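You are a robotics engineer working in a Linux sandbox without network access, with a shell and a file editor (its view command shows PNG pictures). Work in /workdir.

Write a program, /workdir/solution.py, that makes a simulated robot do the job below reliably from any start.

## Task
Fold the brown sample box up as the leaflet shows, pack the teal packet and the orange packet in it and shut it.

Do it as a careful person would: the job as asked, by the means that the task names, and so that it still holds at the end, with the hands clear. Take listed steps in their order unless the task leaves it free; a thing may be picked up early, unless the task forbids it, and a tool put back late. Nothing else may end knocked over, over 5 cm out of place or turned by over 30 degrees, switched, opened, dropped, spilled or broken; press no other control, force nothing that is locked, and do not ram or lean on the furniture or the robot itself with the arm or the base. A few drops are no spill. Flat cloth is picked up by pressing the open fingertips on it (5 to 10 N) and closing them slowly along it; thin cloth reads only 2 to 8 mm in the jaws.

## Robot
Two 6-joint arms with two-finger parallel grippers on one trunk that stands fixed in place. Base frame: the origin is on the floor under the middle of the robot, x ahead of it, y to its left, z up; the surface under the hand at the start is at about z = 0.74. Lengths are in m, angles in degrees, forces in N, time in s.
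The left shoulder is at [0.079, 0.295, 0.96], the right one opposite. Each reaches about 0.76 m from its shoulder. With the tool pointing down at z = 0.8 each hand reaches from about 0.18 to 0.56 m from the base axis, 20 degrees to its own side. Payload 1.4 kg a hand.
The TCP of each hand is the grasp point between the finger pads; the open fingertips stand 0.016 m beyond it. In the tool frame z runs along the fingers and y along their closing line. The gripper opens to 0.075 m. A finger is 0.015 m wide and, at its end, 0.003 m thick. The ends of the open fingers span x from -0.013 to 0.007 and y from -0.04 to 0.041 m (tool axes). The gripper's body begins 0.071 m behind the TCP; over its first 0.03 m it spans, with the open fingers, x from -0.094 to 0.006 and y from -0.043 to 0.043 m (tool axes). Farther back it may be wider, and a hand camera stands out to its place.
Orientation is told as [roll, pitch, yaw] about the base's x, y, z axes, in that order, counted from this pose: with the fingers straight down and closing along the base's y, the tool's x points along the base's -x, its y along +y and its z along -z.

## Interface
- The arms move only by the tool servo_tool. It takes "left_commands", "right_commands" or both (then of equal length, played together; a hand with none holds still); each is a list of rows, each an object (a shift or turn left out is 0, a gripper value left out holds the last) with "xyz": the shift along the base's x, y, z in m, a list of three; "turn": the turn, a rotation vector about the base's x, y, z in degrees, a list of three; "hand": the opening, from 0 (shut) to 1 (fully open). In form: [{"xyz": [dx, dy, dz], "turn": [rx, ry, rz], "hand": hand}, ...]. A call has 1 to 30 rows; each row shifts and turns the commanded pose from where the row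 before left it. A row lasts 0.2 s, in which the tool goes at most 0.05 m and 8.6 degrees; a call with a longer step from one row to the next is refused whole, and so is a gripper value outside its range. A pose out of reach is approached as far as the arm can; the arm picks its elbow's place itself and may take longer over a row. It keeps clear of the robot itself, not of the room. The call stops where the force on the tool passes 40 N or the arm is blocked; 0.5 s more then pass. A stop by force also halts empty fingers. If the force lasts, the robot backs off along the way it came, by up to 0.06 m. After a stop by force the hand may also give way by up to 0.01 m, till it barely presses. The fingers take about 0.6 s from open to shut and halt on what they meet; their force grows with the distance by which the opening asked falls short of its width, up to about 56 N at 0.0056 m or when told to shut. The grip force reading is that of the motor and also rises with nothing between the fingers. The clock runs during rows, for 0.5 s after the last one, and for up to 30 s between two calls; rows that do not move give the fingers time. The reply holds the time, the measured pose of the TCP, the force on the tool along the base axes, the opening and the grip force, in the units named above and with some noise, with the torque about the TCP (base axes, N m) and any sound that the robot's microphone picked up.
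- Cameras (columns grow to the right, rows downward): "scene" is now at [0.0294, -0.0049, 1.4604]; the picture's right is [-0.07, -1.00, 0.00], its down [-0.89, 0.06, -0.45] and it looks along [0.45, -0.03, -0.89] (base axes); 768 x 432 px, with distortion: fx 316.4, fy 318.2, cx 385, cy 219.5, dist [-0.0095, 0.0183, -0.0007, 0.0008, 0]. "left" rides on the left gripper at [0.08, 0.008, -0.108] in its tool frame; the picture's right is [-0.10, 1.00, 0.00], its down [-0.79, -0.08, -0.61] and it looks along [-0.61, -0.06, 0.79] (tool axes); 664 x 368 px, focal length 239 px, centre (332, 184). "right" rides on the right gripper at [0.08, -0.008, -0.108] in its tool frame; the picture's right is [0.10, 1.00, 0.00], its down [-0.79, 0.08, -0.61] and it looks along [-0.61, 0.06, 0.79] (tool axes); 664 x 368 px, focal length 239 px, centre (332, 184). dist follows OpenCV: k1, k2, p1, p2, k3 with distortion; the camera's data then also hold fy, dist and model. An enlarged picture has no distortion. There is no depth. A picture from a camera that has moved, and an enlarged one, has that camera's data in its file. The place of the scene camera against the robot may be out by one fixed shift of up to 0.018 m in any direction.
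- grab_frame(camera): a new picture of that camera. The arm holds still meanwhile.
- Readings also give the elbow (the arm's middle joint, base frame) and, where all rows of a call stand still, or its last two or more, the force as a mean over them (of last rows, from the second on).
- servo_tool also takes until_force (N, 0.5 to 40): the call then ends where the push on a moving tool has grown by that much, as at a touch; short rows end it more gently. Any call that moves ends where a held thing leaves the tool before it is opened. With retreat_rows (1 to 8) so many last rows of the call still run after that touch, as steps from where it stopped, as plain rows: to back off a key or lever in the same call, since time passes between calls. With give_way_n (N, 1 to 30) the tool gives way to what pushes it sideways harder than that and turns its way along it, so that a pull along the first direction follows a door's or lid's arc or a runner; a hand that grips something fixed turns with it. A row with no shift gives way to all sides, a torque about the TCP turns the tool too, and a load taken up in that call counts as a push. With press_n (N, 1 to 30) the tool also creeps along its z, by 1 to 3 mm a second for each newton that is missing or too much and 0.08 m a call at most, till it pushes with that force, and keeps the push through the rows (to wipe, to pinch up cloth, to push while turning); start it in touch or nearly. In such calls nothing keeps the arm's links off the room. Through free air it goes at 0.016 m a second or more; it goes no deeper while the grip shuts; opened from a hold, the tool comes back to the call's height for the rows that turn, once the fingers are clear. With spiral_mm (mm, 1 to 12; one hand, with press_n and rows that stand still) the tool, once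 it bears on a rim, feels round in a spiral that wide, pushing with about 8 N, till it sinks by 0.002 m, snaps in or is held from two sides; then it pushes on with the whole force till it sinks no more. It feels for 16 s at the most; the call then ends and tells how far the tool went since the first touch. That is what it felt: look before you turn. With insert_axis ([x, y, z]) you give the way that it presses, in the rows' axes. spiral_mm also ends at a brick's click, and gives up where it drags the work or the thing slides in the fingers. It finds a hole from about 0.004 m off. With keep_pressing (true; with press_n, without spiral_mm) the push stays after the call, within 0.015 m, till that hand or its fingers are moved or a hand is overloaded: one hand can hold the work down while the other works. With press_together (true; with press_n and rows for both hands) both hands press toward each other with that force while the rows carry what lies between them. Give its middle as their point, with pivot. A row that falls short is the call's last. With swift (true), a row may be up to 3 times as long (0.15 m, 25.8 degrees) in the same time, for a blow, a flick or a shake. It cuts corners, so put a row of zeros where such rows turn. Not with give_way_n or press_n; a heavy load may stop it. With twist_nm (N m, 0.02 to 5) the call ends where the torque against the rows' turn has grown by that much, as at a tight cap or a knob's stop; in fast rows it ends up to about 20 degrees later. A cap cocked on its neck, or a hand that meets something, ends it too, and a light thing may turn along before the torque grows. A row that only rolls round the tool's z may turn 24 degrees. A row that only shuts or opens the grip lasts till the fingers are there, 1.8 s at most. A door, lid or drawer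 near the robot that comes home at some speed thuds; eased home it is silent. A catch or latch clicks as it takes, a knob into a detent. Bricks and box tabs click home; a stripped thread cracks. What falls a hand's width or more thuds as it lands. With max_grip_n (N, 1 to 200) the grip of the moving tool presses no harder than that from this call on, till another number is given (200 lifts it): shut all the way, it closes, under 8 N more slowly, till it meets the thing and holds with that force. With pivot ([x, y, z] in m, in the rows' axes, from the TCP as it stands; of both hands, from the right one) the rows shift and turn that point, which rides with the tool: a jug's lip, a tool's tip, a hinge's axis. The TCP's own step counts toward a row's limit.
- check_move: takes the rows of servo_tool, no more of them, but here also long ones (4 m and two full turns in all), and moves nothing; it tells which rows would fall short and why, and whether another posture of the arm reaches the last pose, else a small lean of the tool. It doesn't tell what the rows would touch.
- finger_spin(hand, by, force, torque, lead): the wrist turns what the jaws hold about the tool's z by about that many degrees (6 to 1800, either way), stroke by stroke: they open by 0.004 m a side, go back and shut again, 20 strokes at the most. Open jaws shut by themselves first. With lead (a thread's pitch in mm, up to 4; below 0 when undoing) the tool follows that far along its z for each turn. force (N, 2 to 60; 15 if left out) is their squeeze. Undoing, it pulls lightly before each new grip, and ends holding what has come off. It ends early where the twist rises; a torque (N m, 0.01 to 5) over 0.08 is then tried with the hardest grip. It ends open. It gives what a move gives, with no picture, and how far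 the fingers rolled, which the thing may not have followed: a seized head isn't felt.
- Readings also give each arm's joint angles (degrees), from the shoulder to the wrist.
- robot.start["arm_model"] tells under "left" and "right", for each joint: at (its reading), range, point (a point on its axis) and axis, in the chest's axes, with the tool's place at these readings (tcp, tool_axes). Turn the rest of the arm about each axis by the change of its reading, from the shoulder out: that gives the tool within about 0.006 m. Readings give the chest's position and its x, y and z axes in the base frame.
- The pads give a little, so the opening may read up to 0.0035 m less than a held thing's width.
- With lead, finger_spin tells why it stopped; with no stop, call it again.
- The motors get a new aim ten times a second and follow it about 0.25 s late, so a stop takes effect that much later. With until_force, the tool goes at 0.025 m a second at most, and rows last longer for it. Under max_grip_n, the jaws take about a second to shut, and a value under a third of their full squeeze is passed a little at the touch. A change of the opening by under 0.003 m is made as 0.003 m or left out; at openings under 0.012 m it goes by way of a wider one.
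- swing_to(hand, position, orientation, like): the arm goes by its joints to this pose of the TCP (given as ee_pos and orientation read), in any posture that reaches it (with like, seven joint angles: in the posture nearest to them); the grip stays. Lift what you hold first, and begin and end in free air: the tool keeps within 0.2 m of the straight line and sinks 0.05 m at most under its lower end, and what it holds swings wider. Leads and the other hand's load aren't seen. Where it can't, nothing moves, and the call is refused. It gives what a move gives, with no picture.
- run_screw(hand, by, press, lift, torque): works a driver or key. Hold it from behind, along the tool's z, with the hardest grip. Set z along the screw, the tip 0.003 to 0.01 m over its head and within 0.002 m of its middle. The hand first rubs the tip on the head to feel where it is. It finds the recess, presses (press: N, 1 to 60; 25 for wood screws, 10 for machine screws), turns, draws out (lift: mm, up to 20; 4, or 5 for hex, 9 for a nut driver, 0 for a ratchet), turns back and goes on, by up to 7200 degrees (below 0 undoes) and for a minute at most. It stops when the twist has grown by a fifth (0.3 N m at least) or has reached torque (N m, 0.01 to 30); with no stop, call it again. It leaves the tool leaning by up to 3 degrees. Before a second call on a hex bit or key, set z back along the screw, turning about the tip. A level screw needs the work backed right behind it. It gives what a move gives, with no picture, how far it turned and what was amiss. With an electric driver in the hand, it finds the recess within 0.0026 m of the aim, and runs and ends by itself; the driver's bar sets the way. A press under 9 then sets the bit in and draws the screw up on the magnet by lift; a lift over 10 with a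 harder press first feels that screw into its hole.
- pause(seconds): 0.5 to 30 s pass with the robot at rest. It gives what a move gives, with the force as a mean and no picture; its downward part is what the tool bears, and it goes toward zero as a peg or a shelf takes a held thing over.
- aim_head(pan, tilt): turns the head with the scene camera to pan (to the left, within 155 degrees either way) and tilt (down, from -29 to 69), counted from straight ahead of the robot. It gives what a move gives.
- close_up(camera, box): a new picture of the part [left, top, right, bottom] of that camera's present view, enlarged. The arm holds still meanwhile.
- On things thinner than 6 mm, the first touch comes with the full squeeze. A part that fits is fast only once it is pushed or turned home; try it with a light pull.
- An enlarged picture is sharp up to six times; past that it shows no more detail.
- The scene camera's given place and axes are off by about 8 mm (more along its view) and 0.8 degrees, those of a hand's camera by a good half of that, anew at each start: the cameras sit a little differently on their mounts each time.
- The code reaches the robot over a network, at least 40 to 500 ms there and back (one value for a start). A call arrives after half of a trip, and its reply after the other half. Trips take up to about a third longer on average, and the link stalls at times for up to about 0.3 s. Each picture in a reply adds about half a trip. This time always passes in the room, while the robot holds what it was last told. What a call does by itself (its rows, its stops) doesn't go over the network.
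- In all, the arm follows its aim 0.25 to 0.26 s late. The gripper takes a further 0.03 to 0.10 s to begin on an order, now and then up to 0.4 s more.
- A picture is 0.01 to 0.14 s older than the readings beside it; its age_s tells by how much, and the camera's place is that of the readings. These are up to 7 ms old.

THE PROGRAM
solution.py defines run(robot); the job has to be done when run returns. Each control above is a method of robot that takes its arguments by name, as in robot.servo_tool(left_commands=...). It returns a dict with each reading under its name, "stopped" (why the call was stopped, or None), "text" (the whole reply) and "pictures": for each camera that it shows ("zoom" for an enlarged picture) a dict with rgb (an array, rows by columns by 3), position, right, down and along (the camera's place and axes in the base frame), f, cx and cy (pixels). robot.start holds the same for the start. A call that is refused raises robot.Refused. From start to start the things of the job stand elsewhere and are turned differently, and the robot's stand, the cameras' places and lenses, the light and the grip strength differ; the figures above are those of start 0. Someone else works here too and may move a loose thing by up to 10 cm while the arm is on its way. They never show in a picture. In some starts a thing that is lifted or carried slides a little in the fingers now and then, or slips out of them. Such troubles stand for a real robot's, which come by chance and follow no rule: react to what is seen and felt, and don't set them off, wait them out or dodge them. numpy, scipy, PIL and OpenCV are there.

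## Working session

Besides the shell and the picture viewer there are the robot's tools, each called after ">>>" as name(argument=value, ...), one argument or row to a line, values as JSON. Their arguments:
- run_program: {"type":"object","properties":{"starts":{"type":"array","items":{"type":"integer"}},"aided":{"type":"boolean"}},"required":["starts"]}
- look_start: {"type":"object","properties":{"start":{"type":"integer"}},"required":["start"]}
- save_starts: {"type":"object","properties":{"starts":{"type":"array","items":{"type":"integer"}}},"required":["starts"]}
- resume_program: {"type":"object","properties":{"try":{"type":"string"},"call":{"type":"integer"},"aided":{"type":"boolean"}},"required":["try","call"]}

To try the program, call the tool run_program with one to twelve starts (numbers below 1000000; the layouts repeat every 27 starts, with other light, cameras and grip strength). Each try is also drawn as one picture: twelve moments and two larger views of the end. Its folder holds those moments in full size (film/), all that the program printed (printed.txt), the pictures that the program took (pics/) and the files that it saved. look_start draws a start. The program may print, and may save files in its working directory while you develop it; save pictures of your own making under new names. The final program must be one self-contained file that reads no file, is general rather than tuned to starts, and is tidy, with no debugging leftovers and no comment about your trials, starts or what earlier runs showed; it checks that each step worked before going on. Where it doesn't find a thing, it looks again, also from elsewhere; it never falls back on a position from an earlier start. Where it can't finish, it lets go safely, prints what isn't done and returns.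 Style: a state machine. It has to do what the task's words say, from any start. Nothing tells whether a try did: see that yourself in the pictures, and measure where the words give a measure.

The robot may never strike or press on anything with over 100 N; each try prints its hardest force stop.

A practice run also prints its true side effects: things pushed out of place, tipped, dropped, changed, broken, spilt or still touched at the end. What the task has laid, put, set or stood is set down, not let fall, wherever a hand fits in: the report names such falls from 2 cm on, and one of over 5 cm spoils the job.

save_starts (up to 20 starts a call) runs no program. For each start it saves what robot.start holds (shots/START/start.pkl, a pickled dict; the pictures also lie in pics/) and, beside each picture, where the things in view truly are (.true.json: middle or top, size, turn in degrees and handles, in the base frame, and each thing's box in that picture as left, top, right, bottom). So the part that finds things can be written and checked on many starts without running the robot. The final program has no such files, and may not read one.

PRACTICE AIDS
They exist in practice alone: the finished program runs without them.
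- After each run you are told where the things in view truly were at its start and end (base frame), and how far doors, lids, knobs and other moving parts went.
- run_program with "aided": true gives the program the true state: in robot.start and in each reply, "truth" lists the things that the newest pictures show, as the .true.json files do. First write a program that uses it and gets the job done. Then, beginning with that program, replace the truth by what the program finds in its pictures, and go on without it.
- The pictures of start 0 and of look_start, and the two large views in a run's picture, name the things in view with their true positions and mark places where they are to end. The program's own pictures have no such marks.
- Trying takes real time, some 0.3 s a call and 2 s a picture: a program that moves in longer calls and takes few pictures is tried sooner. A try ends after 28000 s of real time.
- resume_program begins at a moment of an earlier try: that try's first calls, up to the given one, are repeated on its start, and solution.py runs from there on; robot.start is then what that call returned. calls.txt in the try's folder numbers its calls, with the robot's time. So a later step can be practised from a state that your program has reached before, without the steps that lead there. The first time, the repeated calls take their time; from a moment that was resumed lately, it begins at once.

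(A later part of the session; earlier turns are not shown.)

```bash
cd /workdir && for s in 41 44 48 55; do echo "##### $s"; awk '/^=== .* lock_front/{p=1} /^=== .* raise_back/{p=0} p' runs/089_start$s/log.txt | grep -v "hist\|look\|pinch " | cut -c1-130; done
```

```text
##### 41
=== 415 t=839 real=1076 lock_front (432,-157) yaw -165.0 s+=86 fe+=88 be+=91 s-=86 fe-=92 be-=94 f=50
 [415] carry to [ 0.42 -0.16] 165
 [447] L [0 0] l [  22 -179   71] [  22 -180   71] [86, 88, 50, 1, 0] [ 2 -1  1] 0
 [448] L [0 0] l [  23 -181   34] [  22 -181   31] [86, 88, 50, 1, 0] [1 0 2] 0
 [449] L [0 0] l [  25 -180   28] [  21 -181   28] [86, 88, 50, 1, 0] [2 0 4] 0
 [450] L [0 0] l [  18 -170   47] [  17 -167   51] [86, 88, 50, 1, 0] [ 1 -1 -4] 0
 [451] L [0 0] l [  19 -163   54] [  22 -163   55] [86, 88, 50, 1, 0] [-9  3 -4] 0
 [452] L [0 0] l [  25 -169   50] [  26 -168   50] [86, 88, 50, 1, 0] [-3  3  1] 0
 [453] L [0 0] l [  22 -151   66] [  22 -146   66] [86, 88, 54, 1, 0] [ 7 -6  0] 0
 [454] L [0 0] l [  21 -128   80] [  22 -122   76] [86, 88, 68, 2, 1] [ 8 -7  0] 0
 [455] L [0 0] l [  18 -104   85] [ 23 -99  78] [86, 88, 80, 3, 3] [ 4 -4  2] 0
 [456] L [0 0] l [ 22 -82  81] [ 27 -76  78] [86, 90, 90, 6, 5] [ 5 -7  1] 0
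 [457] L [0 0] l [ 23 -79  85] [ 27 -73  83] [86, 90, 90, 6, 5] [ 10 -10  -1] 2
 [458] L [0 0] l [ 23 -77  82] [ 25 -63  80] [86, 90, 91, 9, 7] [ 7 -7  1] 0
 [459] L [0 0] l [ 24 -76  82] [ 23 -54  80] [86, 91, 91, 10, 8] [ 7 -8  1] 0
 [460] L [0 0] l [ 24 -74  82] [ 22 -47  80] [86, 93, 91, 13, 9] [ 2 -5  2] 0
 [461] L [0 0] l [ 23 -65  77] [ 20 -35  74] [85, 99, 91, 31, 12] [  8 -12   2] 0
 [462] L [0 0] l [ 21 -51  69] [ 19 -26  65] [85, 99, 91, 59, 11] [ 10 -12   3] 0
 [463] L [0 0] l [ 15 -41  66] [ 21 -27  54] [85, 99, 91, 68, 10] [-6  3  5] 0
 [464] L [0 0] l [ 15 -41  63] [ 27 -36  48] [85, 99, 91, 68, 14] [-6  5  3] 0
 [465] L [0 0] l [ 15 -42  63] [ 33 -45  44] [85, 98, 91, 69, 12] [-6  7  2] 0
 [466] L [0 0] l [ 19 -45  61] [ 40 -54  41] [86, 98, 91, 71, 11] [-7  6  0] 0
 [467] L [0 0] l [ 20 -45  52] [ 41 -58  29] [88, 98, 91, 83, 11] [-3  4  4] 0
 [468] L [0 0] l [ 20 -46  46] [ 42 -63  17] [90, 95, 91, 91, 12] [0 2 6] 0
 [469] L [0 0] l [ 20 -48  38] [ 43 -67  11] [90, 93, 90, 98, 16] [-3  5  4] 0
 [470] L [0 0] l [ 21 -48  30] [ 43 -69   0] [90, 93, 91, 98, 27] [0 2 6] 0
 [470] insist [-0.  1.  2.] lead 39 (429,-162) yaw 166.1 s+=90 fe+=93 be+=91 s-=90 fe-=93 be-=94 f=91 t=98 i=27
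 [472] L [0 0] l [ 22 -44  26] [ 22 -47  22] [90, 91, 90, 98, 43] [ 9 -9  2] 0
 [472] insist [0. 2. 4.] lead 0 (429,-162) yaw 166.1 s+=90 fe+=91 be+=91 s-=90 fe-=91 be-=94 f=90 t=98 i=43
   !! 473 servo_tool ['stopped in row 2 (left hand): the held thing left the tool; the comman']
 [475] L [0 0] l [ 21 -48  25] [ 22 -49  14] [90, 90, 90, 98, 53] [-1  2  5] 0
 [476] L [0 0] l [ 19 -48  19] [ 22 -49   2] [90, 90, 90, 98, 58] [1 0 7] 0
 [476] insist [-2.  1.  5.] lead 12 (429,-162) yaw 166.0 s+=90 fe+=90 be+=91 s-=90 fe-=90 be-=94 f=90 t=98 i=58
   !! 479 pause ['heard: click, click']
 [480] squeezed 0.0095 0.0095 4.4 [90.3, 79.7, 100.6]
   !! 481 servo_tool ['stopped in row 1 (left hand): the held thing left the tool; the comman']
##### 44
=== 391 t=951 real=1147 lock_front (456,-76) yaw -150.5 s+=85 fe+=89 be+=92 s-=85 fe-=92 be-=93 f=49
 [391] carry to [ 0.46  -0.078] -135
 [422] L [0 0] l [   0 -181   70] [   0 -180   71] [85, 89, 49, 1, 0] [1 1 2] 0
 [423] L [0 0] l [   0 -182   29] [   0 -180   32] [85, 89, 49, 1, 0] [-1  0  3] 0
 [424] L [0 0] l [  -1 -177   32] [   0 -178   35] [85, 89, 49, 1, 0] [ 1 -5  0] 0
 [425] L [0 0] l [  -1 -164   54] [   0 -168   52] [85, 89, 49, 1, 0] [-2  6 -3] 0
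 [426] L [0 0] l [  -1 -155   63] [   2 -153   64] [85, 89, 54, 1, 0] [ 1 -7  2] 0
 [427] L [0 0] l [   0 -147   67] [   2 -145   67] [85, 89, 58, 1, 0] [ 1 -8  2] 0
 [428] L [0 0] l [   0 -130   76] [   2 -126   76] [85, 89, 69, 2, 2] [ 1 -8  1] 0
 [429] L [0 0] l [   0 -103   81] [   2 -101   83] [85, 89, 83, 4, 3] [  2 -13   0] 0
 [430] L [0 0] l [  1 -81  84] [  2 -78  87] [85, 90, 90, 6, 6] [  2 -15   0] 2
 [431] L [0 0] l [  0 -75  85] [  1 -66  85] [85, 91, 91, 9, 8] [-2 -3  0] 3
 [432] L [0 0] l [  0 -75  83] [  1 -59  81] [85, 94, 91, 12, 8] [  0 -12   2] 1
 [433] L [0 0] l [  0 -66  77] [  0 -45  73] [84, 103, 91, 28, 12] [  0 -15   3] 0
 [434] L [0 0] l [  0 -58  72] [  1 -38  64] [84, 104, 92, 47, 12] [-3 -2  4] 1
 [435] L [0 0] l [  1 -52  61] [  3 -36  50] [84, 104, 92, 67, 13] [-3 -1  5] 0
 [436] L [0 0] l [  2 -51  60] [  2 -34  38] [84, 104, 92, 67, 14] [-1 -7  8] 0
 [437] L [0 0] l [  4 -44  55] [  0 -33  26] [85, 104, 91, 62, 29] [ 0 -6  9] 0
 [438] L [0 0] l [  0 -36  59] [ -4 -34  21] [85, 103, 91, 56, 42] [ 0 -4 13] 0
 [439] L [0 0] l [  2 -37  47] [ -5 -38  13] [85, 102, 91, 51, 52] [-4 10  8] 0
 [440] L [0 0] l [ -1 -40  26] [ -6 -51   6] [87, 94, 91, 72, 57] [-1  7  2] 0
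 [441] L [0 0] l [ -1 -45  25] [ -5 -57  16] [88, 89, 87, 79, 55] [-3 11 -1] 0
 [442] L [0 0] l [ -1 -46  37] [ -4 -60  28] [88, 89, 84, 72, 50] [-2 12  0] 0
 [443] L [0 0] l [  1 -47  33] [ -2 -64  18] [88, 89, 85, 72, 55] [-1 -1  3] 0
 [444] L [0 0] l [ -1 -49  25] [ -3 -66  12] [89, 89, 87, 79, 57] [0 3 2] 0
 [444] insist [-1. -0. -2.] lead 22 (454,-77) yaw -135.0 s+=89 fe+=89 be+=92 s-=89 fe-=89 be-=93 f=87 t=79 i=57
 [446] L [0 0] l [  1 -45  25] [  0 -47  22] [89, 92, 90, 85, 58] [ 0 -4  3] 0
 [446] insist [1. 2. 2.] lead 0 (454,-77) yaw -135.0 s+=89 fe+=92 be+=92 s-=89 fe-=92 be-=93 f=90 t=85 i=58
 [448] L [0 0] l [  2 -48  20] [  0 -49  14] [90, 91, 90, 93, 62] [-3  9  2] 0
 [449] L [0 0] l [  2 -49  14] [  0 -49   7] [90, 90, 89, 96, 61] [-1 -1  5] 0
 [449] insist [2. 0. 0.] lead 7 (454,-77) yaw -135.1 s+=90 fe+=90 be+=92 s-=90 fe-=91 be-=93 f=89 t=96 i=61
 [453] squeezed 0.0095 0.01 8.4 [89.8, 70.4, 107.7]
 [456] squeezed 0.0 0.0089 27.8 [90.5, 70.0, 110.1]
 [467] bear 10 [1.4, -0.2, 11.4] [ 51. -58.  48.] (456,-79) yaw -134.9 be+=92 be-=93
   !! 468 servo_tool ['heard: click, click']
 [469] squeezed 0.013 0.0127 0.1 [89.5, 81.2, 97.8]
 [470] bear 0 [2.0, -0.1, -5.9] [ 48. -58.  52.] (456,-79) yaw -134.9 be+=92 be-=93
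##### 48
=== 371 t=824 real=1041 lock_front (458,-90) yaw -149.8 s+=86 fe+=89 be+=91 s-=85 fe-=92 be-=89 f=45
 [371] carry to [ 0.46  -0.058] -135
 [404] L [0 0] l [   0 -185   63] [   0 -184   65] [86, 89, 45, 1, 1] [ 1 -3  1] 0
 [405] L [0 0] l [   0 -183   28] [   0 -182   27] [86, 89, 45, 1, 1] [-1  0  1] 0
 [406] L [0 0] l [   0 -184   23] [   0 -183   23] [86, 89, 45, 1, 1] [0 2 2] 0
 [407] L [0 0] l [  -1 -170   44] [   0 -169   45] [86, 89, 47, 1, 1] [ 1 -2 -3] 0
 [408] L [0 0] l [   0 -154   63] [   0 -152   65] [86, 89, 55, 1, 1] [ 0 -6  0] 0
 [409] L [0 0] l [   0 -132   76] [   0 -128   77] [86, 89, 67, 2, 2] [ 2 -8 -2] 0
 [410] L [0 0] l [   0 -105   83] [   1 -102   83] [86, 89, 81, 4, 3] [-1 -2  0] 0
 [411] L [0 0] l [  0 -81  85] [  1 -78  85] [86, 90, 90, 6, 5] [  5 -16  -1] 2
 [412] L [0 0] l [  0 -76  84] [  1 -65  81] [86, 91, 91, 10, 8] [  2 -13   0] 1
 [413] L [0 0] l [  0 -74  83] [  1 -58  79] [86, 92, 91, 12, 9] [  1 -12   2] 0
 [414] L [0 0] l [  0 -64  77] [  1 -44  72] [86, 98, 91, 32, 12] [  1 -13   2] 0
 [415] L [0 0] l [  1 -52  68] [  1 -35  64] [86, 98, 91, 57, 11] [  3 -17   2] 0
 [416] L [0 0] l [  1 -50  64] [  0 -36  55] [85, 98, 91, 64, 11] [ 0 -6  4] 0
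 [417] L [0 0] l [  0 -48  60] [ -1 -37  48] [86, 98, 91, 69, 15] [-3  9  3] 0
 [418] L [0 0] l [  0 -48  56] [ -1 -39  38] [86, 98, 91, 70, 19] [-3  8  4] 0
 [419] L [0 0] l [  1 -48  53] [  0 -40  30] [86, 98, 91, 70, 25] [-3  8  5] 0
 [420] L [0 0] l [ -1 -39  37] [  0 -42  15] [88, 94, 91, 80, 34] [0 0 6] 0
 [421] L [0 0] l [  0 -43  24] [  2 -54  17] [90, 92, 90, 97, 33] [-6 18 -2] 0
 [422] L [0 0] l [  0 -46  35] [  2 -59  28] [90, 89, 87, 93, 29] [-5 17 -2] 0
 [423] L [0 0] l [ -1 -47  32] [  2 -62  21] [90, 89, 87, 94, 30] [-2  9  0] 0
 [424] L [0 0] l [  0 -49  27] [  3 -65  15] [90, 90, 88, 97, 36] [-4 14  0] 0
 [424] insist [-1.  0. -0.] lead 19 (464,-63) yaw -136.2 s+=90 fe+=90 be+=91 s-=90 fe-=90 be-=89 f=88 t=97 i=36
 [426] L [0 0] l [  1 -46  27] [  0 -47  22] [90, 90, 88, 97, 40] [  4 -18   2] 0
 [427] L [0 0] l [  1 -46  27] [  0 -47  16] [90, 90, 88, 97, 40] [  2 -11   5] 0
 [427] insist [1. 1. 5.] lead 6 (464,-63) yaw -136.2 s+=90 fe+=90 be+=91 s-=90 fe-=90 be-=89 f=88 t=97 i=40
   !! 428 servo_tool ['stopped in row 2 (left hand): the held thing left the tool; the comman']
 [430] L [0 0] l [  1 -48  27] [  0 -49  14] [90, 90, 89, 97, 50] [-5 14  1] 0
 [431] L [0 0] l [  2 -49  20] [  0 -49   2] [90, 90, 90, 98, 56] [ 2 -9  6] 0
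 [432] L [0 0] l [  2 -48  14] [  0 -49  -5] [90, 90, 90, 97, 60] [ 0 -2  6] 0
 [432] insist [ 2.  0. -0.] lead 19 (463,-63) yaw -136.0 s+=90 fe+=90 be+=91 s-=90 fe-=90 be-=89 f=90 t=97 i=60
 [435] squeezed 0.0095 0.0106 5.4 [90.1, 70.1, 107.8]
 [438] squeezed 0.0 0.0087 34.9 [90.5, 68.9, 111.1]
 [448] bear 10 [-0.5, -0.7, 13.0] [ 46. -55.  49.] (465,-65) yaw -136.2 be+=91 be-=89
   !! 449 servo_tool ['heard: click, click']
 [450] squeezed 0.013 0.0126 0.1 [89.5, 81.3, 97.7]
 [451] bear 0 [-0.6, -0.3, 0.1] [ 42. -55.  55.] (465,-65) yaw -136.2 be+=91 be-=89
##### 55
=== 372 t=890 real=1134 lock_front (415,-144) yaw -165.0 s+=86 fe+=89 be+=92 s-=86 fe-=87 be-=90 f=49
 [372] carry to [ 0.42  -0.108] -135
 [406] L [0 0] l [   0 -181   72] [   0 -180   72] [86, 89, 49, 1, 0] [ 0 -1 -2] 0
 [407] L [0 0] l [   0 -175   33] [   0 -178   32] [86, 89, 49, 1, 0] [-1  0  3] 0
 [408] L [0 0] l [  -1 -179   32] [   0 -184   32] [86, 89, 49, 1, 0] [-2  8 -4] 0
 [409] L [0 0] l [   0 -165   58] [   1 -166   55] [86, 89, 49, 1, 0] [-1 -3 -2] 0
 [410] L [0 0] l [   1 -145   69] [   1 -138   68] [86, 89, 59, 1, 0] [ 0 -7  1] 0
 [411] L [0 0] l [   0 -138   73] [   0 -130   72] [86, 89, 63, 1, 1] [  0 -12   2] 0
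 [412] L [0 0] l [   0 -107   81] [   0 -102   81] [86, 89, 80, 3, 3] [ 0 -9  1] 0
 [413] L [0 0] l [ -1 -82  84] [  0 -76  85] [86, 90, 90, 5, 4] [ 0 -9 -1] 1
 [414] L [0 0] l [ -1 -74  84] [  0 -62  84] [86, 90, 91, 10, 8] [  0 -12   1] 2
 [415] L [0 0] l [  0 -70  79] [  1 -49  75] [86, 92, 91, 18, 12] [ -1 -22   2] 0
 [416] L [0 0] l [  0 -61  74] [  2 -40  71] [86, 93, 91, 37, 12] [  0 -15   3] 0
 [417] L [0 0] l [  1 -56  70] [  2 -35  66] [86, 94, 91, 50, 12] [ -1 -14   2] 0
 [418] L [0 0] l [  1 -50  63] [  2 -30  56] [86, 95, 91, 63, 12] [  0 -12   4] 0
 [419] L [0 0] l [  1 -38  49] [  0 -31  41] [88, 97, 91, 81, 15] [ 0 -2  3] 0
 [420] L [0 0] l [ -1 -36  49] [ -1 -43  42] [88, 95, 91, 82, 12] [ 0 11  2] 0
 [421] L [0 0] l [  0 -42  51] [  0 -55  41] [88, 89, 85, 85, 12] [-2 11  2] 0
 [422] L [0 0] l [ -1 -45  51] [  0 -62  40] [88, 89, 82, 87, 12] [ 0 10  2] 0
 [423] L [0 0] l [  0 -45  44] [  1 -66  27] [90, 89, 82, 92, 15] [-1 11  2] 0
 [424] L [0 0] l [  0 -45  43] [  2 -70  21] [90, 89, 82, 92, 16] [-1  8  3] 0
 [425] L [0 0] l [  0 -49  25] [  2 -74   5] [90, 89, 86, 84, 48] [ 0 -1  6] 0
 [425] insist [ 0. -1. -2.] lead 33 (414,-114) yaw -136.4 s+=90 fe+=89 be+=92 s-=90 fe-=89 be-=90 f=86 t=84 i=48
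 [427] L [0 0] l [  2 -45  22] [  0 -47  22] [90, 90, 88, 96, 47] [ 1 -8  0] 1
 [427] insist [2. 1. 0.] lead 0 (414,-114) yaw -136.3 tilt 1 s+=90 fe+=90 be+=92 s-=90 fe-=90 be-=90 f=88 t=96 i=47
   !! 428 servo_tool ['stopped in row 2 (left hand): the held thing left the tool; the comman']
 [430] L [0 0] l [  2 -48  19] [  0 -49  14] [90, 90, 89, 97, 58] [-2 10  3] 0
 [430] insist [2. 1. 5.] lead 0 (414,-114) yaw -136.4 s+=90 fe+=90 be+=92 s-=90 fe-=90 be-=90 f=89 t=97 i=58
   !! 432 servo_tool ['heard: click, click', 'stopped in row 2 (left hand): the held thing left the tool; the comman']
   !! 433 servo_tool ['stopped in row 1 (left hand): the held thing left the tool; the comman']
 [435] squeezed 0.0095 0.0095 3.9 [90.5, 79.6, 100.8]
```

```bash
cd /workdir && for f in runs/08[0-9]_start*/log.txt; do n=$(grep -c " bear 10" $f); b=$(grep -c "blocked" $f); if [ $n -gt 0 -o $b -gt 0 ]; then echo "## $f"; grep -E " bear |heard: click|TROUBLE.*lock_front|squeezed 0.0 " $f | cut -c1-105 | grep -v "bear 0"; fi; done 2>/dev/null | head -150
```

```text
## runs/082_start10/log.txt
 [417] squeezed 0.0 0.0 41.2 [90.9, 93.5, 1.8]
TROUBLE [417] lock_front: the inner wall did not fold down ['pinch_walls']
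 [500] squeezed 0.0 0.0058 32.4 [90.0, 11.7, -3.3]
TROUBLE [500] lock_front: the inner wall did not fold down ['pinch_walls']
 [580] squeezed 0.0 0.0088 28.7 [89.9, 72.4, 107.8]
 [591] bear 10 [3.0, 0.6, 11.8] [-58. -68.  45.] (448,-74) yaw 149.8 tilt 1 be+=90 be-=94
   !! 595 pause ['heard: click, click']
## runs/082_start20/log.txt
 [420] squeezed 0.0 0.0086 40.3 [89.9, 71.6, 108.6]
 [431] bear 10 [1.1, -2.0, 11.8] [-55. -58.  49.] (381,-167) yaw 165.1 tilt 1 be+=90 be-=93
   !! 432 servo_tool ['heard: click, click']
## runs/082_start23/log.txt
 [504] squeezed 0.0 0.0088 28.9 [89.9, 78.4, 102.0]
 [517] bear 10 [-1.5, -0.5, 13.9] [ 50. -57.  52.] (377,-149) yaw -136.6 tilt 1 be+=91 be-=94
   !! 520 servo_tool ['heard: click, click']
## runs/082_start6/log.txt
 [450] squeezed 0.0 0.0 12.0 [91.1, 86.7, 1.1]
TROUBLE [450] lock_front: the inner wall did not fold down ['pinch_walls']
 [509] squeezed 0.0 0.0055 31.2 [90.0, 2.9, 5.1]
TROUBLE [509] lock_front: the inner wall did not fold down ['pinch_walls']
 [574] squeezed 0.0 0.0018 31.5 [38.5, 17.6, -0.9]
TROUBLE [574] lock_front: the inner wall did not fold down ['pinch_walls']
 [635] squeezed 0.0 0.0088 29.1 [90.3, 69.9, 110.2]
 [647] bear 10 [-0.8, -0.2, 10.0] [ 43. -57.  49.] (450,-61) yaw -135.0 be+=91 be-=88
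   !! 648 servo_tool ['heard: click, click']
## runs/082_start81/log.txt
 [419] squeezed 0.0 0.0113 26.2 [90.6, 99.1, 45.9]
 [428] bear 10 [-1.6, 2.3, 10.7] [ 48. -54.  49.] (433,-58) yaw -133.7 s+=92 fe+=92 be+=91 s-=92 fe-=92 b
 [434] squeezed 0.0 0.0131 27.8 [90.6, 96.4, 60.3]
 [435] bear 15 [1.3, 0.8, 12.9] [ 50. -55.  47.] (434,-59) yaw -133.8 s+=90 fe+=92 be+=91 s-=90 fe-=92 be
 [441] squeezed 0.0 0.0131 30.0 [90.6, 96.2, 60.7]
 [446] bear 21 [-1.3, 2.1, 16.3] [ 52. -55.  46.] (434,-59) yaw -133.8 s+=90 fe+=92 be+=91 s-=90 fe-=92 b
 [452] squeezed 0.0 0.0168 26.1 [90.5, 95.0, 62.4]
TROUBLE [453] lock_front: a move led out of reach ['press_tabs', 'new', 'bear_down', 'new', 'drive', 'pla
 [507] squeezed 0.0 0.009 29.5 [90.5, 72.9, 107.2]
 [518] bear 10 [-0.9, -1.0, 12.7] [ 41. -52.  49.] (443,-66) yaw -134.3 be+=90 be-=89
   !! 519 servo_tool ['heard: click, click']
## runs/082_start93/log.txt
 [417] squeezed 0.0 0.0088 28.9 [90.5, 76.4, 103.9]
 [430] bear 10 [0.4, 0.7, 10.3] [ 58. -53.  47.] (468,33) yaw 178.7 be+=90 be-=94
   !! 431 servo_tool ['heard: click, click']
## runs/083_start13/log.txt
 [425] squeezed 0.0 0.009 25.7 [90.5, 66.4, 113.5]
 [434] bear 10 [-1.5, 1.2, 11.3] [ 47. -54.  50.] (464,-61) yaw -135.7 be+=90 be-=94
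 [440] squeezed 0.0 0.0087 25.6 [90.4, 70.0, 110.1]
 [441] bear 15 [-1.8, 0.2, 13.4] [ 50. -55.  47.] (464,-61) yaw -135.8 be+=90 be-=94
   !! 443 pause ['heard: click, click']
## runs/083_start15/log.txt
 [514] squeezed 0.0 0.0087 32.2 [90.5, 74.1, 106.1]
 [526] bear 10 [-8.8, 0.3, 9.0] [-57. -55.  50.] (432,-201) yaw 150.5 be+=92 be-=95
   !! 527 servo_tool ['heard: click, click']
## runs/083_start26/log.txt
 [439] squeezed 0.0 0.0086 33.8 [90.4, 72.7, 107.6]
 [451] bear 10 [0.2, 0.8, 10.3] [ 49. -56.  49.] (469,-41) yaw -151.4 be+=91 be-=93
   !! 452 servo_tool ['heard: click, click']
## runs/083_start29/log.txt
 [440] squeezed 0.0 0.0086 31.5 [90.3, 76.0, 104.4]
 [450] bear 10 [1.1, -2.0, 10.7] [-53. -56.  49.] (426,-217) yaw 149.3 be+=89 be-=92
   !! 451 servo_tool ['heard: click, click']
## runs/083_start30/log.txt
 [456] squeezed 0.0 0.0088 29.2 [90.5, 72.2, 107.9]
 [468] bear 10 [-0.4, -0.8, 10.7] [-58. -68.  44.] (470,-202) yaw 149.5 be+=91 be-=92
   !! 471 servo_tool ['heard: click, click']
## runs/083_start31/log.txt
 [473] squeezed 0.0 0.0086 36.8 [90.4, 72.8, 107.4]
 [485] bear 10 [-0.1, 0.2, 11.2] [-57. -56.  50.] (390,-117) yaw 167.8 be+=92 be-=92
   !! 486 servo_tool ['heard: click, click']
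## runs/083_start32/log.txt
 [464] squeezed 0.0 0.0086 31.9 [90.5, 69.7, 110.3]
 [476] bear 10 [-2.3, 0.9, 11.9] [-57. -67.  47.] (457,-206) yaw 149.3 be+=90 be-=95
   !! 479 servo_tool ['heard: click, click']
## runs/083_start34/log.txt
 [445] squeezed 0.0 0.0087 32.1 [90.5, 76.9, 103.5]
 [458] bear 10 [-2.7, 0.8, 11.0] [-53. -58.  52.] (378,-167) yaw 166.5 be+=91 be-=92
   !! 459 servo_tool ['heard: click, click']
## runs/083_start6/log.txt
 [418] squeezed 0.0 0.0088 31.0 [90.5, 76.5, 103.9]
 [428] bear 10 [-0.4, -0.1, 11.8] [ 50. -52.  46.] (409,-58) yaw -134.5 be+=92 be-=90
   !! 431 servo_tool ['heard: click, click', 'stopped in row 2 (left hand): the held thing left the tool;
## runs/083_start8/log.txt
 [434] squeezed 0.0 0.0333 30.1 [88.7, 8.2, 133.0]
TROUBLE [434] lock_front: the inner wall did not fold down ['pinch_walls']
 [503] squeezed 0.0 0.0084 38.3 [90.6, 58.3, 121.1]
 [514] bear 10 [-3.2, -2.3, 13.7] [ 43. -60.  49.] (476,-57) yaw -133.4 be+=91 be-=94
 [520] squeezed 0.0 0.0084 31.9 [90.5, 60.9, 118.6]
 [521] bear 15 [-4.6, -1.5, 16.3] [ 44. -60.  47.] (477,-59) yaw -134.7 be+=91 be-=94
 [527] squeezed 0.0 0.0087 30.5 [90.4, 70.4, 109.7]
TROUBLE [529] lock_front: a move was cut short (stopped in row 11 (right hand): the arm was blocked; the 
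 [585] squeezed 0.0 0.0 28.8 [89.0, 52.1, 111.1]
TROUBLE [585] lock_front: the inner wall did not fold down ['pinch_walls']
 [635] squeezed 0.0 0.0087 28.7 [90.5, 60.4, 119.1]
 [645] bear 10 [1.1, 1.4, 8.7] [ 49. -58.  49.] (456,-30) yaw -134.6 be+=91 be-=94
 [651] squeezed 0.0 0.0087 33.0 [90.5, 65.4, 114.4]
TROUBLE [653] lock_front: a move was cut short (stopped in row 9 (right hand): the arm was blocked; the c
 [706] squeezed 0.0 0.0087 32.3 [90.5, 60.5, 119.0]
 [717] bear 10 [2.4, 0.2, 8.6] [ 45. -54.  50.] (457,-31) yaw -135.5 be+=91 be-=94
 [723] squeezed 0.0 0.0087 32.4 [90.5, 64.4, 115.3]
 [724] bear 15 [-0.8, -0.1, 13.2] [ 47. -55.  48.] (457,-32) yaw -136.2 be+=91 be-=94
 [731] squeezed 0.0 0.0087 28.8 [90.5, 75.1, 105.1]
 [732] bear 21 [0.0, -0.5, 22.0] [ 44. -61.  44.] (458,-32) yaw -136.1 be+=91 be-=94
   !! 733 servo_tool ['heard: click, click']
## runs/089_start44/log.txt
 [456] squeezed 0.0 0.0089 27.8 [90.5, 70.0, 110.1]
 [467] bear 10 [1.4, -0.2, 11.4] [ 51. -58.  48.] (456,-79) yaw -134.9 be+=92 be-=93
   !! 468 servo_tool ['heard: click, click']
## runs/089_start45/log.txt
 [444] squeezed 0.0 0.0088 30.7 [90.5, 73.1, 107.1]
 [456] bear 10 [2.2, 1.5, 11.7] [-55. -67.  45.] (420,-167) yaw 167.4 be+=91 be-=91
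   !! 458 pause ['heard: click, click']
## runs/089_start46/log.txt
 [438] squeezed 0.0 0.0087 27.3 [90.5, 71.2, 108.9]
 [447] bear 10 [0.3, 0.4, 12.1] [ 50. -54.  52.] (384,-150) yaw -135.8 be+=92 be-=94
 [453] squeezed 0.0 0.0087 29.9 [90.4, 75.8, 104.6]
 [454] bear 15 [-1.0, -0.3, 20.1] [ 52. -56.  51.] (384,-150) yaw -135.8 be+=92 be-=94
 [460] squeezed 0.0 0.0087 29.1 [90.4, 76.9, 103.5]
 [461] bear 21 [-0.5, 2.8, 23.9] [ 53. -57.  50.] (384,-150) yaw -135.8 be+=92 be-=94
 [467] squeezed 0.0 0.0087 29.6 [90.3, 77.5, 102.9]
 [468] bear 28 [-1.3, 1.2, 26.8] [ 54. -59.  47.] (385,-150) yaw -135.7 be+=92 be-=94
 [474] squeezed 0.0 0.0087 29.3 [90.3, 78.1, 102.4]
TROUBLE [475] lock_front: the tabs did not click home ['press_tabs']
 [525] squeezed 0.0 0.009 32.7 [90.5, 78.8, 101.7]
 [535] bear 10 [0.6, 1.3, 5.3] [ 47. -47.  39.] (389,-154) yaw -135.2 be+=92 be-=94
 [541] squeezed 0.0 0.0087 29.1 [90.4, 78.0, 102.4]
 [542] bear 15 [-5.7, -0.1, 15.9] [ 48. -48.  37.] (388,-154) yaw -135.3 be+=92 be-=94
 [549] squeezed 0.0 0.009 28.2 [90.4, 78.5, 101.9]
 [550] bear 21 [-3.0, -2.8, 21.1] [ 48. -50.  34.] (388,-153) yaw -135.3 be+=91 be-=94
   !! 553 servo_tool ['heard: click, click']
## runs/089_start48/log.txt
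 [438] squeezed 0.0 0.0087 34.9 [90.5, 68.9, 111.1]
 [448] bear 10 [-0.5, -0.7, 13.0] [ 46. -55.  49.] (465,-65) yaw -136.2 be+=91 be-=89
   !! 449 servo_tool ['heard: click, click']
## runs/089_start51/log.txt
 [456] squeezed 0.0 0.0089 29.1 [90.5, 66.5, 113.3]
 [468] bear 10 [3.5, 0.2, 10.6] [-57. -68.  45.] (417,27) yaw 163.8 be+=90 be-=90
 [474] squeezed 0.0 0.0089 26.9 [90.5, 69.0, 111.0]
 [475] bear 15 [-7.8, -1.4, 18.1] [-57. -68.  43.] (418,26) yaw 164.3 be+=90 be-=90
 [482] squeezed 0.0 0.0089 31.3 [90.4, 72.0, 108.2]
TROUBLE [484] lock_front: a move was cut short (stopped in row 10 (right hand): the arm was blocked; the 
 [557] squeezed 0.0 0.0089 32.6 [90.5, 64.2, 115.5]
TROUBLE [569] lock_front: a move was cut short (stopped in row 17 (right hand): the arm was blocked; the 
 [661] squeezed 0.0 0.0459 27.6 [60.0, 23.7, 97.5]
TROUBLE [661] lock_front: the inner wall did not fold down ['pinch_walls']
 [714] squeezed 0.0 0.0086 35.1 [90.5, 63.2, 116.5]
TROUBLE [728] lock_front: a move was cut short (stopped in row 15 (right hand): the arm was blocked; the 
 [790] squeezed 0.0 0.003 29.0 [1.6, 60.9, 35.8]
TROUBLE [790] lock_front: the inner wall did not fold down ['pinch_walls']
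 [901] squeezed 0.0 0.0054 26.8 [90.0, -4.9, 15.4]
TROUBLE [901] lock_front: the inner wall did not fold down ['pinch_walls']
 [989] squeezed 0.0 0.0092 30.7 [90.5, 59.6, 119.9]
```

```bash
cd /workdir && cat src/g_plan.py; cat dev/off.py
```

```text
# ---------------------------------------------------------------- choosing grips

PINCHED = 3 * MM
AJAR = 34 * MM
RUN_UP = 0.045
HOVER = 12
FEASIBLE = 0.15


class Pinch:
    """The fingers on both faces of a panel, with their tips out (mm) from its crease and along it from its middle.

    They point at the crease but for the lean (degrees); flip tells which way round the hand is.
    """

    def __init__(self, arm, name, out, along, lean, flip):
        panel = PANELS[name]
        self.arm, self.name, self.choice = arm, name, (out, int(along), int(lean), flip)
        pointing = panel.axis * math.sin(math.radians(lean)) - panel.outward * math.cos(math.radians(lean))
        self.local = tips_at(panel.pivot + (panel.outward * out + panel.axis * along) * MM, axes(pointing, flip * UP))

    def on(self, carton):
        return carton.frames[self.name] @ self.local

    def entry(self, standing, first):
        """The pose for the first carton, shifted so that the panel, as it stands, lies midway between the fingers."""
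        pose = self.on(first)
        return pose + pose.R[:, 1] * (pose.R[:, 1] @ (self.on(standing).p - pose.p))

    def sweep(self, standing, plan):
        """The joints by which the arm takes this pinch and leads the carton through the plan."""
        poses = [self.entry(standing, plan[0]).back(RUN_UP)] + [self.on(carton) for carton in through(plan, 25)]
        return [joints for joints in map(self.arm.joints_for, poses) if joints is not None]

    def clear_of(self, carton):
        """The points of the carton that these fingers must not touch."""
        flat = [n for n in carried_by(self.name) if n == self.name or abs(carton.angles[n]) < 12]
        return carton.dots([n for n in NAMES if n not in flat])


def pinches(arm, name, outs, alongs, leans):
    return [Pinch(arm, name, *choice) for choice in itertools.product(outs, alongs, leans, (1, -1))]


class Stroke:
    """A way for the fingertips over a thing.

    Each key holds their x, y and z (mm) in its frame, their tilt about its x (degrees) and their opening (mm).
    """

    def __init__(self, arm, keys, R):
        self.arm, self.keys, self.R = arm, keys, R

    def on(self, frame):
        return [(frame @ tips_at(np.array([x, y, z]) * MM, turn(ACROSS, tilt) @ self.R), opening * MM)
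                for x, y, z, tilt, opening in self.keys]

    def sweep(self, frame):
        return [self.arm.joints_for(pose) for pose, _ in self.on(frame)[::1 + len(self.keys) // 8]]

    def rate(self, frame, obstacles, floor=0.0):
        return ease(self.arm, [(pose, opening, obstacles) for pose, opening in self.on(frame)], floor)


def strokes(arms, keys, leans=(0, -15, 15, -30, 30)):
    """The stroke with the fingers closing along the thing's y, by either hand, either way round and leaning sideways."""
    return [Stroke(arm, keys, turn(ALONG, lean) @ axes(-UP, flip * ALONG))
            for lean in leans for arm in arms for flip in (1, -1)]


def downward(leans):
    """Tool axes all round that lean so many degrees from straight down."""
    return [turn(toward(way), lean) @ axes(-UP, toward(spin))
            for lean in leans for way in range(0, 360 if lean else 1, 45) for spin in range(0, 360, 45)]


def pins(arms, spots, leans=(0, 15, 28)):
    """The ways down onto one of the spots (mm) with shut fingers, and up again."""
    return [Stroke(arm, [(x, y, z + HOVER, 0, 0), (x, y, z + 30, 0, 0)], R)
            for R in downward(leans) for arm in arms for x, y, z in spots]


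def ease(arm, stages, floor=-9.0):
    """How safely (1 or more is ample, 0 is at a limit) the arm passes stages of pose, opening and obstacles.

    The rating is given up once it falls under the floor.
    """
    score, path = 2.0, []
    for pose, _, _ in stages:
        path.append(arm.joints_for(pose))
        score = min(score, spare(path[-1]) / 8)
        if score <= floor:
            return score
    for joints, (_, opening, obstacles) in zip(path, stages):
        fingers, body = obstacles.gaps(arm, joints, opening)
        score = min(score, (fingers - HALF) / 0.004, (body - HALF) / 0.012, arm.trust(joints))
        if score <= floor:
            break
    return score


def easiest(options, rate, enough=1.2):
    """The first option rated as enough, or else the best one, with its rating."""
    best, top = None, -1.0
    for option in options:
        score = rate(option, top)
        if score > top:
            best, top = option, score
            if top >= enough:
                break
    return best, top


def feasible(rated, purpose):
    """The option, provided that its rating will do."""
    option, score = rated
    if score < FEASIBLE:
        raise Trouble(f"there is no way to {purpose}")
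    return option


def best_pinch(options, cartons, obstacles, standing=None, enough=1.2):
    """The easiest pinch that leads the carton through these states, after being taken on the standing one."""
    cartons = through(cartons, 9)
    checked = [*cartons[-1:0:-3], cartons[0]]
    during = [obstacles.plus(options[0].clear_of(carton)) for carton in checked]
    before = standing and obstacles.plus(standing.dots())
    released = cartons[-1].bent({options[0].name: min(cartons[-1].angles[options[0].name], 100)})

    def rate(pinch, floor):
        score = min(2.0, 0.5 + spare(pinch.arm.joints_for(pinch.on(released).back(RUN_UP))) / 8)
        for carton in checked + cartons:
            score = min(score, spare(pinch.arm.joints_for(pinch.on(carton))) / 8)
            if score <= floor:
                return score
        stages = [(pinch.on(carton), PINCHED, rest) for carton, rest in zip(checked, during)]
        if standing:
            entry = pinch.entry(standing, cartons[0])
            stages += [(entry.back(way), AJAR, before) for way in (0, RUN_UP / 2, RUN_UP)]
        return min(score, ease(pinch.arm, stages, floor))

    return easiest(options, rate, enough)


def best_stroke(options, frame, obstacles, enough=1.2):
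    return easiest(options, lambda stroke, floor: stroke.rate(frame, obstacles, floor), enough)


def best_helper(helps, arm, postures, opening, frame, around):
    """The easiest stroke for the other hand while this arm is in these postures."""
    return best_stroke([stroke for stroke in helps if stroke.arm is not arm], frame, around.beside(arm, postures, opening))


def best_team(leads, helps, frame, around, spared=(NOTHING, NOTHING), also=lambda lead: 2.0):
    """The easiest two strokes for the two hands at once, each clear of its own points, and their rating."""
    helpers = {}

    def rate(stroke, floor):
        score = stroke.rate(frame, around.plus(spared[0]), floor)
        if score > max(floor, 0.0):
            helpers[stroke], room = best_helper(helps, stroke.arm, stroke.sweep(frame), stroke.keys[0][4] * MM,
                                                frame, around.plus(spared[1]))
            score = min(score, room)
        return min(score, also(stroke)) if score > max(floor, 0.0) else score

    lead, score = easiest(leads, rate, 0.9)
    return (lead, helpers.get(lead)), score
"""offline: whole program + harness, with checkpoints"""
import glob,pickle,sys,json,time
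for f in sorted(glob.glob('/workdir/src/*.py')): exec(compile(open(f).read(),f,'exec'))
MAXT=3;RESUME=GOTO=STOP=None
exec(compile(open('/workdir/dev/harness.py').read(),'harness','exec'))
st0=pickle.load(open('/workdir/shots/0/start.pkl','rb'));L,Rt=Arm('left',st0),Arm('right',st0)
def ck(f): return pickle.load(open(glob.glob('/workdir/runs/'+f+'*')[0],'rb'))[0]
def obs(f): return pickle.load(open(glob.glob('/workdir/runs/'+f+'*')[0],'rb'))
def draw(carton,view,col=(0,255,0),im=None,k=1):
    if im is None: im=cv2.resize(view.rgb[...,::-1].copy(),None,fx=k,fy=k)
    o=Outline(carton,view)
    for p,n,t,a,b,fr in zip(o.pixels,o.normal,o.tangent,o.inner,o.outer,o.free):
        for d in {a,b}:
            q=(p+n*d+.5)*k-.5
            cv2.line(im,tuple(np.int32((q-t*1.5)*16)),tuple(np.int32((q+t*1.5)*16)),col if fr else (255,255,0),1,cv2.LINE_AA,4)
    return im
def mont(ims,cols,f='/workdir/pics/m.png',size=None):
    size=size or ims[0].shape[1::-1]
    ims=[cv2.resize(i,size,interpolation=cv2.INTER_AREA) for i in ims];ims+=[np.zeros_like(ims[0])]*(-len(ims)%cols)
    cv2.imwrite(f,np.vstack([np.hstack(ims[k:k+cols]) for k in range(0,len(ims),cols)]))
def posed(arm,pose,w=PINCHED):
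    a=Arm(arm.name,st0);a.joints=a.wanted=a.joints_for(pose);a.pose=pose;a.width=a.opening=w;return a
def bodies(arm,pose,w=PINCHED): return np.vstack(arm.bodies(arm.joints_for(pose),w))
def fmt(r): return '   --    ' if r[0] is None else f'{r[1]:5.2f} '+str(r[0].choice).replace(' ','')
def cyl(x,y,r=.028,h=.055): return np.array([[x+r*np.cos(a),y+r*np.sin(a),TABLE+z] for a in np.arange(0,6.28,.5) for z in(.01,.03,h)])
def fix(views):
    for v in views:
        v.play=np.zeros((6,6))
        if v.arm:
            a=v.arm;a.__dict__.setdefault('drift',np.zeros(6));a.joints=v.joints;a.pose=a.pose_of(a.joints);v.play=a.play_of(v.position)
    return views
```

```bash
cd /workdir && ls runs/089_start51 | head -5; grep -E "^(46[0-9]|47[0-9]|48[0-4]|56[3-9]|72[0-8]) " runs/089_start51/calls.txt | cut -c1-260; cat src/b_arm.py
```

```text
cal.pkl
calls.txt
ck_0006_calibrate.pkl
ck_0049_first_side.pkl
ck_0059_first_side.pkl
460 944.9 s grab_frame
461 945.1 s grab_frame
462 946.4 s servo_tool
463 947.4 s servo_tool
464 948.2 s servo_tool
465 949.1 s servo_tool
466 949.9 s servo_tool
467 952.2 s servo_tool
468 955.5 s servo_tool
469 956.7 s servo_tool
470 958.4 s pause
471 959.6 s servo_tool
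472 961.3 s pause
473 962.5 s servo_tool
474 964.2 s pause
475 966.6 s servo_tool
476 967.9 s servo_tool
477 969.5 s pause
478 971.6 s servo_tool
479 973.3 s servo_tool
480 975.0 s pause
481 976.2 s servo_tool
482 977.9 s pause
483 981.1 s servo_tool
484 981.9 s servo_tool
563 1128.3 s grab_frame
564 1129.6 s servo_tool
565 1130.4 s servo_tool
566 1131.3 s servo_tool
567 1133.5 s servo_tool
568 1138.2 s servo_tool
569 1139.0 s servo_tool
720 1397.6 s grab_frame
721 1398.9 s servo_tool
722 1399.8 s servo_tool
723 1400.7 s servo_tool
724 1401.5 s servo_tool
725 1402.5 s servo_tool
726 1404.7 s servo_tool
727 1409.0 s servo_tool
728 1409.8 s servo_tool


# ---------------------------------------------------------------- the arms

UPPER_ARM, FOREARM, WRIST, ELBOW_SET = 0.264, 0.25225, 0.074, 103.755
WRIST_IN_TOOL = np.array([-0.044, 0.0, -0.16625])
LOWEST = np.array([-120, -88, 14, -88, -88, -118.0])
HIGHEST = np.array([120, 118, 175, 88, 88, 118.0])
INSIDE = np.array([0.5, 0.5, 11, 0.5, 0.5, 0.5])
DRAWING_IN = np.array([0, -0.49, 1, -0.51, 0, 0])
FRICTION_LAG = np.array([0.25, 0.85, 0.55, 0.5, 0.5, 0.35])
GREATEST_LAG = 2.8
STIFFNESS = np.array([75, 75, 80, 14, 12, 10.0])
LINK_RADII = np.array([42, 46, 60, 72, 56, 46, 42, 42, 50, 44, 36, 40, 40]) * MM
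BALL = np.array([unit(v) for v in itertools.product((-1, 0, 1), repeat=3) if any(v)])
TIP = 16 * MM
WIDE = 75 * MM


class Solid:
    """A convex piece of the hand, from rectangles (z, x from, x to, y from, y to) in mm along the tool."""

    def __init__(self, *sections):
        self.corners = np.array([[x, y, z] for z, x0, x1, y0, y1 in sections
                                 for x in (x0, x1) for y in (y0, y1)]) * MM
        self.planes = np.unique(ConvexHull(self.corners).equations.round(6), axis=0)
        self.skin = np.unique(np.vstack([steps(a, b, 12 * MM) for a, b in itertools.combinations(self.corners, 2)
                                         if (np.abs(np.array([a, b]) @ self.planes[:, :3].T + self.planes[:, 3])
                                             < 1e-5).all(0).sum() > 1]).round(4), axis=0)

    def gap(self, points):
        return (self.planes[:, :3] @ points.T + self.planes[:, 3:]).max(0).min(initial=1.0)


FINGER = [Solid((16, -5, 7, 0, 3), (-19, -38, 7, 0, 15.7)), Solid((-19, -38, 7, 0, 15.7), (-71, -94, 7, 0, 35))]
BODY = [Solid((-71, -94, 6, -43, 43), (-101, -94, 6, -43, 43)),
        Solid((-101, -94, -12, -31, 31), (-118, -94, -12, -31, 31)),
        Solid((-118, -75, -13, -31, 31), (-200, -75, -13, -31, 31)),
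        Solid((-90, 62, 100, -24, 24), (-130, 62, 100, -24, 24)),
        Solid((-105, -13, 70, -16, 16), (-130, -13, 70, -16, 16))]
FINGER_SKIN, BODY_SKIN = (np.vstack([solid.skin for solid in solids]) for solids in (FINGER, BODY))


def hand_skin(pose, opening):
    finger = FINGER_SKIN + [0, opening / 2, 0]
    return pose(np.vstack([finger, finger * [1, -1, 1], BODY_SKIN]))


def hand_gaps(pose, opening, points):
    """How far the points keep from the fingers and from the rest of the hand."""
    local = (points - pose.p) @ pose.R
    local = local[(np.abs(local - [0, 0, -0.09]) < [0.14, 0.11, 0.15]).all(1)]
    beside = np.column_stack([local[:, 0], np.abs(local[:, 1]) - opening / 2, local[:, 2]])
    return min(solid.gap(beside) for solid in FINGER), min(solid.gap(local) for solid in BODY)


def tips_at(point, R):
    """The tool pose that has the middle of the fingertips at the point."""
    return Pose(point, R).back(TIP)


def spare(joints):
    """Degrees left to the nearest joint limit, or millimetres to a stretch at which forces read far too high."""
    if joints is None:
        return -99.0
    return min((joints - LOWEST).min(), (HIGHEST - joints).min(), 64.5 * math.radians(joints[2] - LOWEST[2]) ** 2 - 5)


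def bounded(joints):
    """These joints brought inside their limits, with the arm drawn in if it is stretched."""
    return np.clip(joints + max(0.0, (LOWEST + INSIDE - joints)[2]) * DRAWING_IN, LOWEST + INSIDE, HIGHEST - INSIDE)


def rows_between(start, end):
    shift, spin = end.p - start.p, np.degrees(twist_of(end.R @ start.R.T))
    count = 1 + int(max(np.linalg.norm(shift) / 0.048, np.linalg.norm(spin) / 8.4))
    return [{"xyz": (shift / count).tolist(), "turn": (spin / count).tolist()} for _ in range(count)]


class Arm:
    """One arm: its kinematics, the errors found in its readings, and what it was last told.

    Joints (degrees) are azimuth, shoulder, elbow, wrist pitch, wrist side and roll, as they read.
    Poses are true ones unless they are called read.
    """

    def __init__(self, name, reply):
        self.name = name
        self.side = 1 if name == "left" else -1
        self.foot = np.array([0.06, 0.3 * self.side, 0.96])
        self.errors, self.drift = np.zeros(6), np.zeros(6)
        self.mount = Pose()
        self.edges = np.array([-FRICTION_LAG, FRICTION_LAG])
        self.take(reply)
        self.opening = min(self.width, WIDE)
        self.holds = False
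        self.mishaps = []
        self.forget_aim()

    def take(self, reply):
        turned = Rotation.from_euler("xyz", reply[self.name + "_orientation"], degrees=True).as_matrix()
        self.read = Pose(reply[self.name + "_ee_pos"], turned @ np.diag([-1.0, 1.0, -1.0]))
        self.joints = self.solve(self.read, stretch=True)
        self.pose = self.pose_of(self.joints)
        self.width = reply[self.name + "_gripper_width"]

    def forget_aim(self):
        self.aim, self.wanted, self.way = self.read, self.joints, np.zeros(6)

    @property
    def goal(self):
        return self.pose_of(self.wanted)

    def chain(self, joints):
        """Elbow, end of the forearm, wrist centre and tool pose."""
        azimuth, shoulder, elbow, pitch, side, roll = np.radians(joints)
        ahead = np.array([math.cos(azimuth), math.sin(azimuth), 0.0])
        left = np.array([-ahead[1], ahead[0], 0.0])

        def rising(angle):
            return ahead * math.cos(angle) + UP * math.sin(angle)

        slope = math.pi / 2 - shoulder - elbow - pitch
        first = self.foot + 0.02 * ahead + UPPER_ARM * rising(math.pi / 2 - shoulder)
        second = first + FOREARM * rising(math.radians(ELBOW_SET) - shoulder - elbow)
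        centre = second + WRIST * rising(slope)
        z = rising(slope) * math.cos(side) + left * math.sin(side)
        x, y = rising(slope - math.pi / 2), left * math.cos(side) - rising(slope) * math.sin(side)
        R = np.array([x * math.cos(roll) + y * math.sin(roll), y * math.cos(roll) - x * math.sin(roll), z]).T
        return first, second, centre, Pose(centre - R @ WRIST_IN_TOOL, R)

    def solve(self, pose, stretch=False):
        """The joints for a read pose, or None where it is too far."""
        w = pose(WRIST_IN_TOOL) - self.foot
        azimuth = math.atan2(w[1], w[0])
        ahead = np.array([math.cos(azimuth), math.sin(azimuth), 0.0])
        x, y, z = pose.R.T
        side = math.asin(min(1.0, max(-1.0, z[1] * ahead[0] - z[0] * ahead[1])))
        slope = math.atan2(z[2], z @ ahead)
        slope -= 2 * math.pi * (slope > math.pi / 2)
        out, high = w @ ahead - 0.02 - WRIST * math.cos(slope), w[2] - WRIST * math.sin(slope)
        span = math.hypot(out, high)
        cosine = (UPPER_ARM ** 2 + span ** 2 - FOREARM ** 2) / (2 * UPPER_ARM * span)
        if cosine > 1 and not stretch:
            return None
        upper = math.atan2(high, out) + math.acos(min(1.0, cosine))
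        fore = math.atan2(high - UPPER_ARM * math.sin(upper), out - UPPER_ARM * math.cos(upper))
        plain = ahead * math.sin(slope) - UP * math.cos(slope)
        set_off = math.radians(ELBOW_SET - 90)
        return np.degrees([azimuth, math.pi / 2 - upper, set_off + upper - fore, fore - set_off - slope, side,
                           math.atan2(-y @ plain, x @ plain)])

    def pose_of(self, joints):
        return self.chain(joints + self.errors + self.drift)[3]

    def joints_for(self, pose, stretch=False):
        joints = self.solve(pose, stretch)
        return None if joints is None else joints - self.errors - self.drift

    def trust(self, joints):
        """A rating that is low near the postures in which this arm has just had trouble."""
        return min((0.3 + np.abs(joints - posture).max() / 30 for posture in self.mishaps), default=2.0)

    def drifted(self, drift):
        """Note by how much the joints are off, in this posture, beyond their usual errors."""
        self.drift = drift
        self.pose = self.pose_of(self.joints)

    def play_of(self, point):
        """The shift of a point that rides on the tool, and the tool's turn, for a degree of each joint."""
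        motions = [self.pose_of(self.joints + joint) @ self.pose.inverse() for joint in np.eye(6)]
        return np.transpose([[*(motion(point) - point), *twist_of(motion.R)] for motion in motions])

    def path_through(self, poses, tolerance=0.015):
        """The joints along straight lines through the poses, or as near to them as the arm gets."""
        poses = [self.goal, *poses]
        poses = [pose for a, b in zip(poses, poses[1:]) for pose in a.line_to(b)]
        path = [bounded(self.joints_for(pose, stretch=True)) for pose in poses]
        if any(self.pose_of(joints).apart(pose)[0] > tolerance for joints, pose in zip(path, poses)):
            raise Trouble(f"the {self.name} arm cannot reach that far")
        return path

    def links(self, joints):
        """Points along the middle of the arm, from above the elbow to the motor that stands out from the wrist."""
        elbow, end, centre, _ = self.chain(joints + self.errors + self.drift)
        square = turn(toward(joints[0] + 90), -90)
        knee = elbow + (end - elbow) * 0.14 + square @ (end - elbow) * 0.17
        motor = centre + square @ (centre - end)
        return np.vstack([np.linspace(self.foot, elbow, 6)[3:], np.linspace(knee, end, 6),
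                          np.linspace(end, centre, 3)[1:], np.linspace(centre, motor, 3)[1:]])

    def bodies(self, joints, opening):
        """The hand and forearm, each convex piece as a set of points."""
        fingers = [(solid.skin + [0, opening / 2, 0]) * [1, s, 1] for solid in FINGER for s in (1, -1)]
        pose, balls = self.pose_of(joints), self.links(joints)[:, None] + LINK_RADII[:, None, None] * BALL
        return [pose(piece) for piece in fingers + [solid.skin for solid in BODY]] + list(np.hstack([balls[1:], balls[:-1]]))

    def rows_to(self, joints):
        """The rows (mostly one) that bring the arm to these joints, led ahead by what friction holds back."""
        self.way = np.clip(self.way + (joints - self.wanted) / 0.15, -1, 1)
        self.wanted = joints
        lead = self.edges.mean(0) + self.way * (self.edges[1] - self.edges[0]) / 2
        before, self.aim = self.aim, self.chain(np.clip(joints + lead, LOWEST, HIGHEST))[3]
        return rows_between(before, self.aim)

    def aim_before(self, rest):
        """Where the arm aims while these of its rows are still to be run."""
        aim = self.aim
        for row in rest[::-1]:
            aim = Pose(aim.p - row["xyz"], twist(-np.radians(row["turn"])) @ aim.R)
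        return aim

    def rows_back(self, rest):
        """After a stop: the rows to where the rest of the rows begin, and that rest."""
        return rows_between(self.read, self.aim_before(rest)) + rest

    def fall_short(self, rest, distance, angle):
        """Note that the row before this rest has fallen short by so much, and so will the rest."""
        aim = self.aim_before(rest)
        spin = capped(twist_of(self.read.R @ aim.R.T), math.radians(angle))
        self.aim = Pose(self.aim.p + capped(self.read.p - aim.p, distance), twist(spin) @ self.aim.R)

    def learn_lag(self):
        """In free air: note how far each joint stopped short, and turn those that went too far."""
        lag = self.solve(self.aim, stretch=True) - self.joints
        if np.abs(lag).max() > GREATEST_LAG:
            lag = lag * GREATEST_LAG / np.abs(lag).max() / 2
            self.aim = self.chain(self.joints + lag)[3]
        for edge, sign in zip(self.edges, (-1, 1)):
            sliding = self.way * sign > 0.9
            edge[sliding] = np.clip(lag, sign * FRICTION_LAG - 1.2, sign * FRICTION_LAG + 1.2)[sliding]
        short = self.wanted - self.joints
        self.way = np.where(np.abs(short) > 0.07, np.sign(short), 0.8 * self.way)
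```

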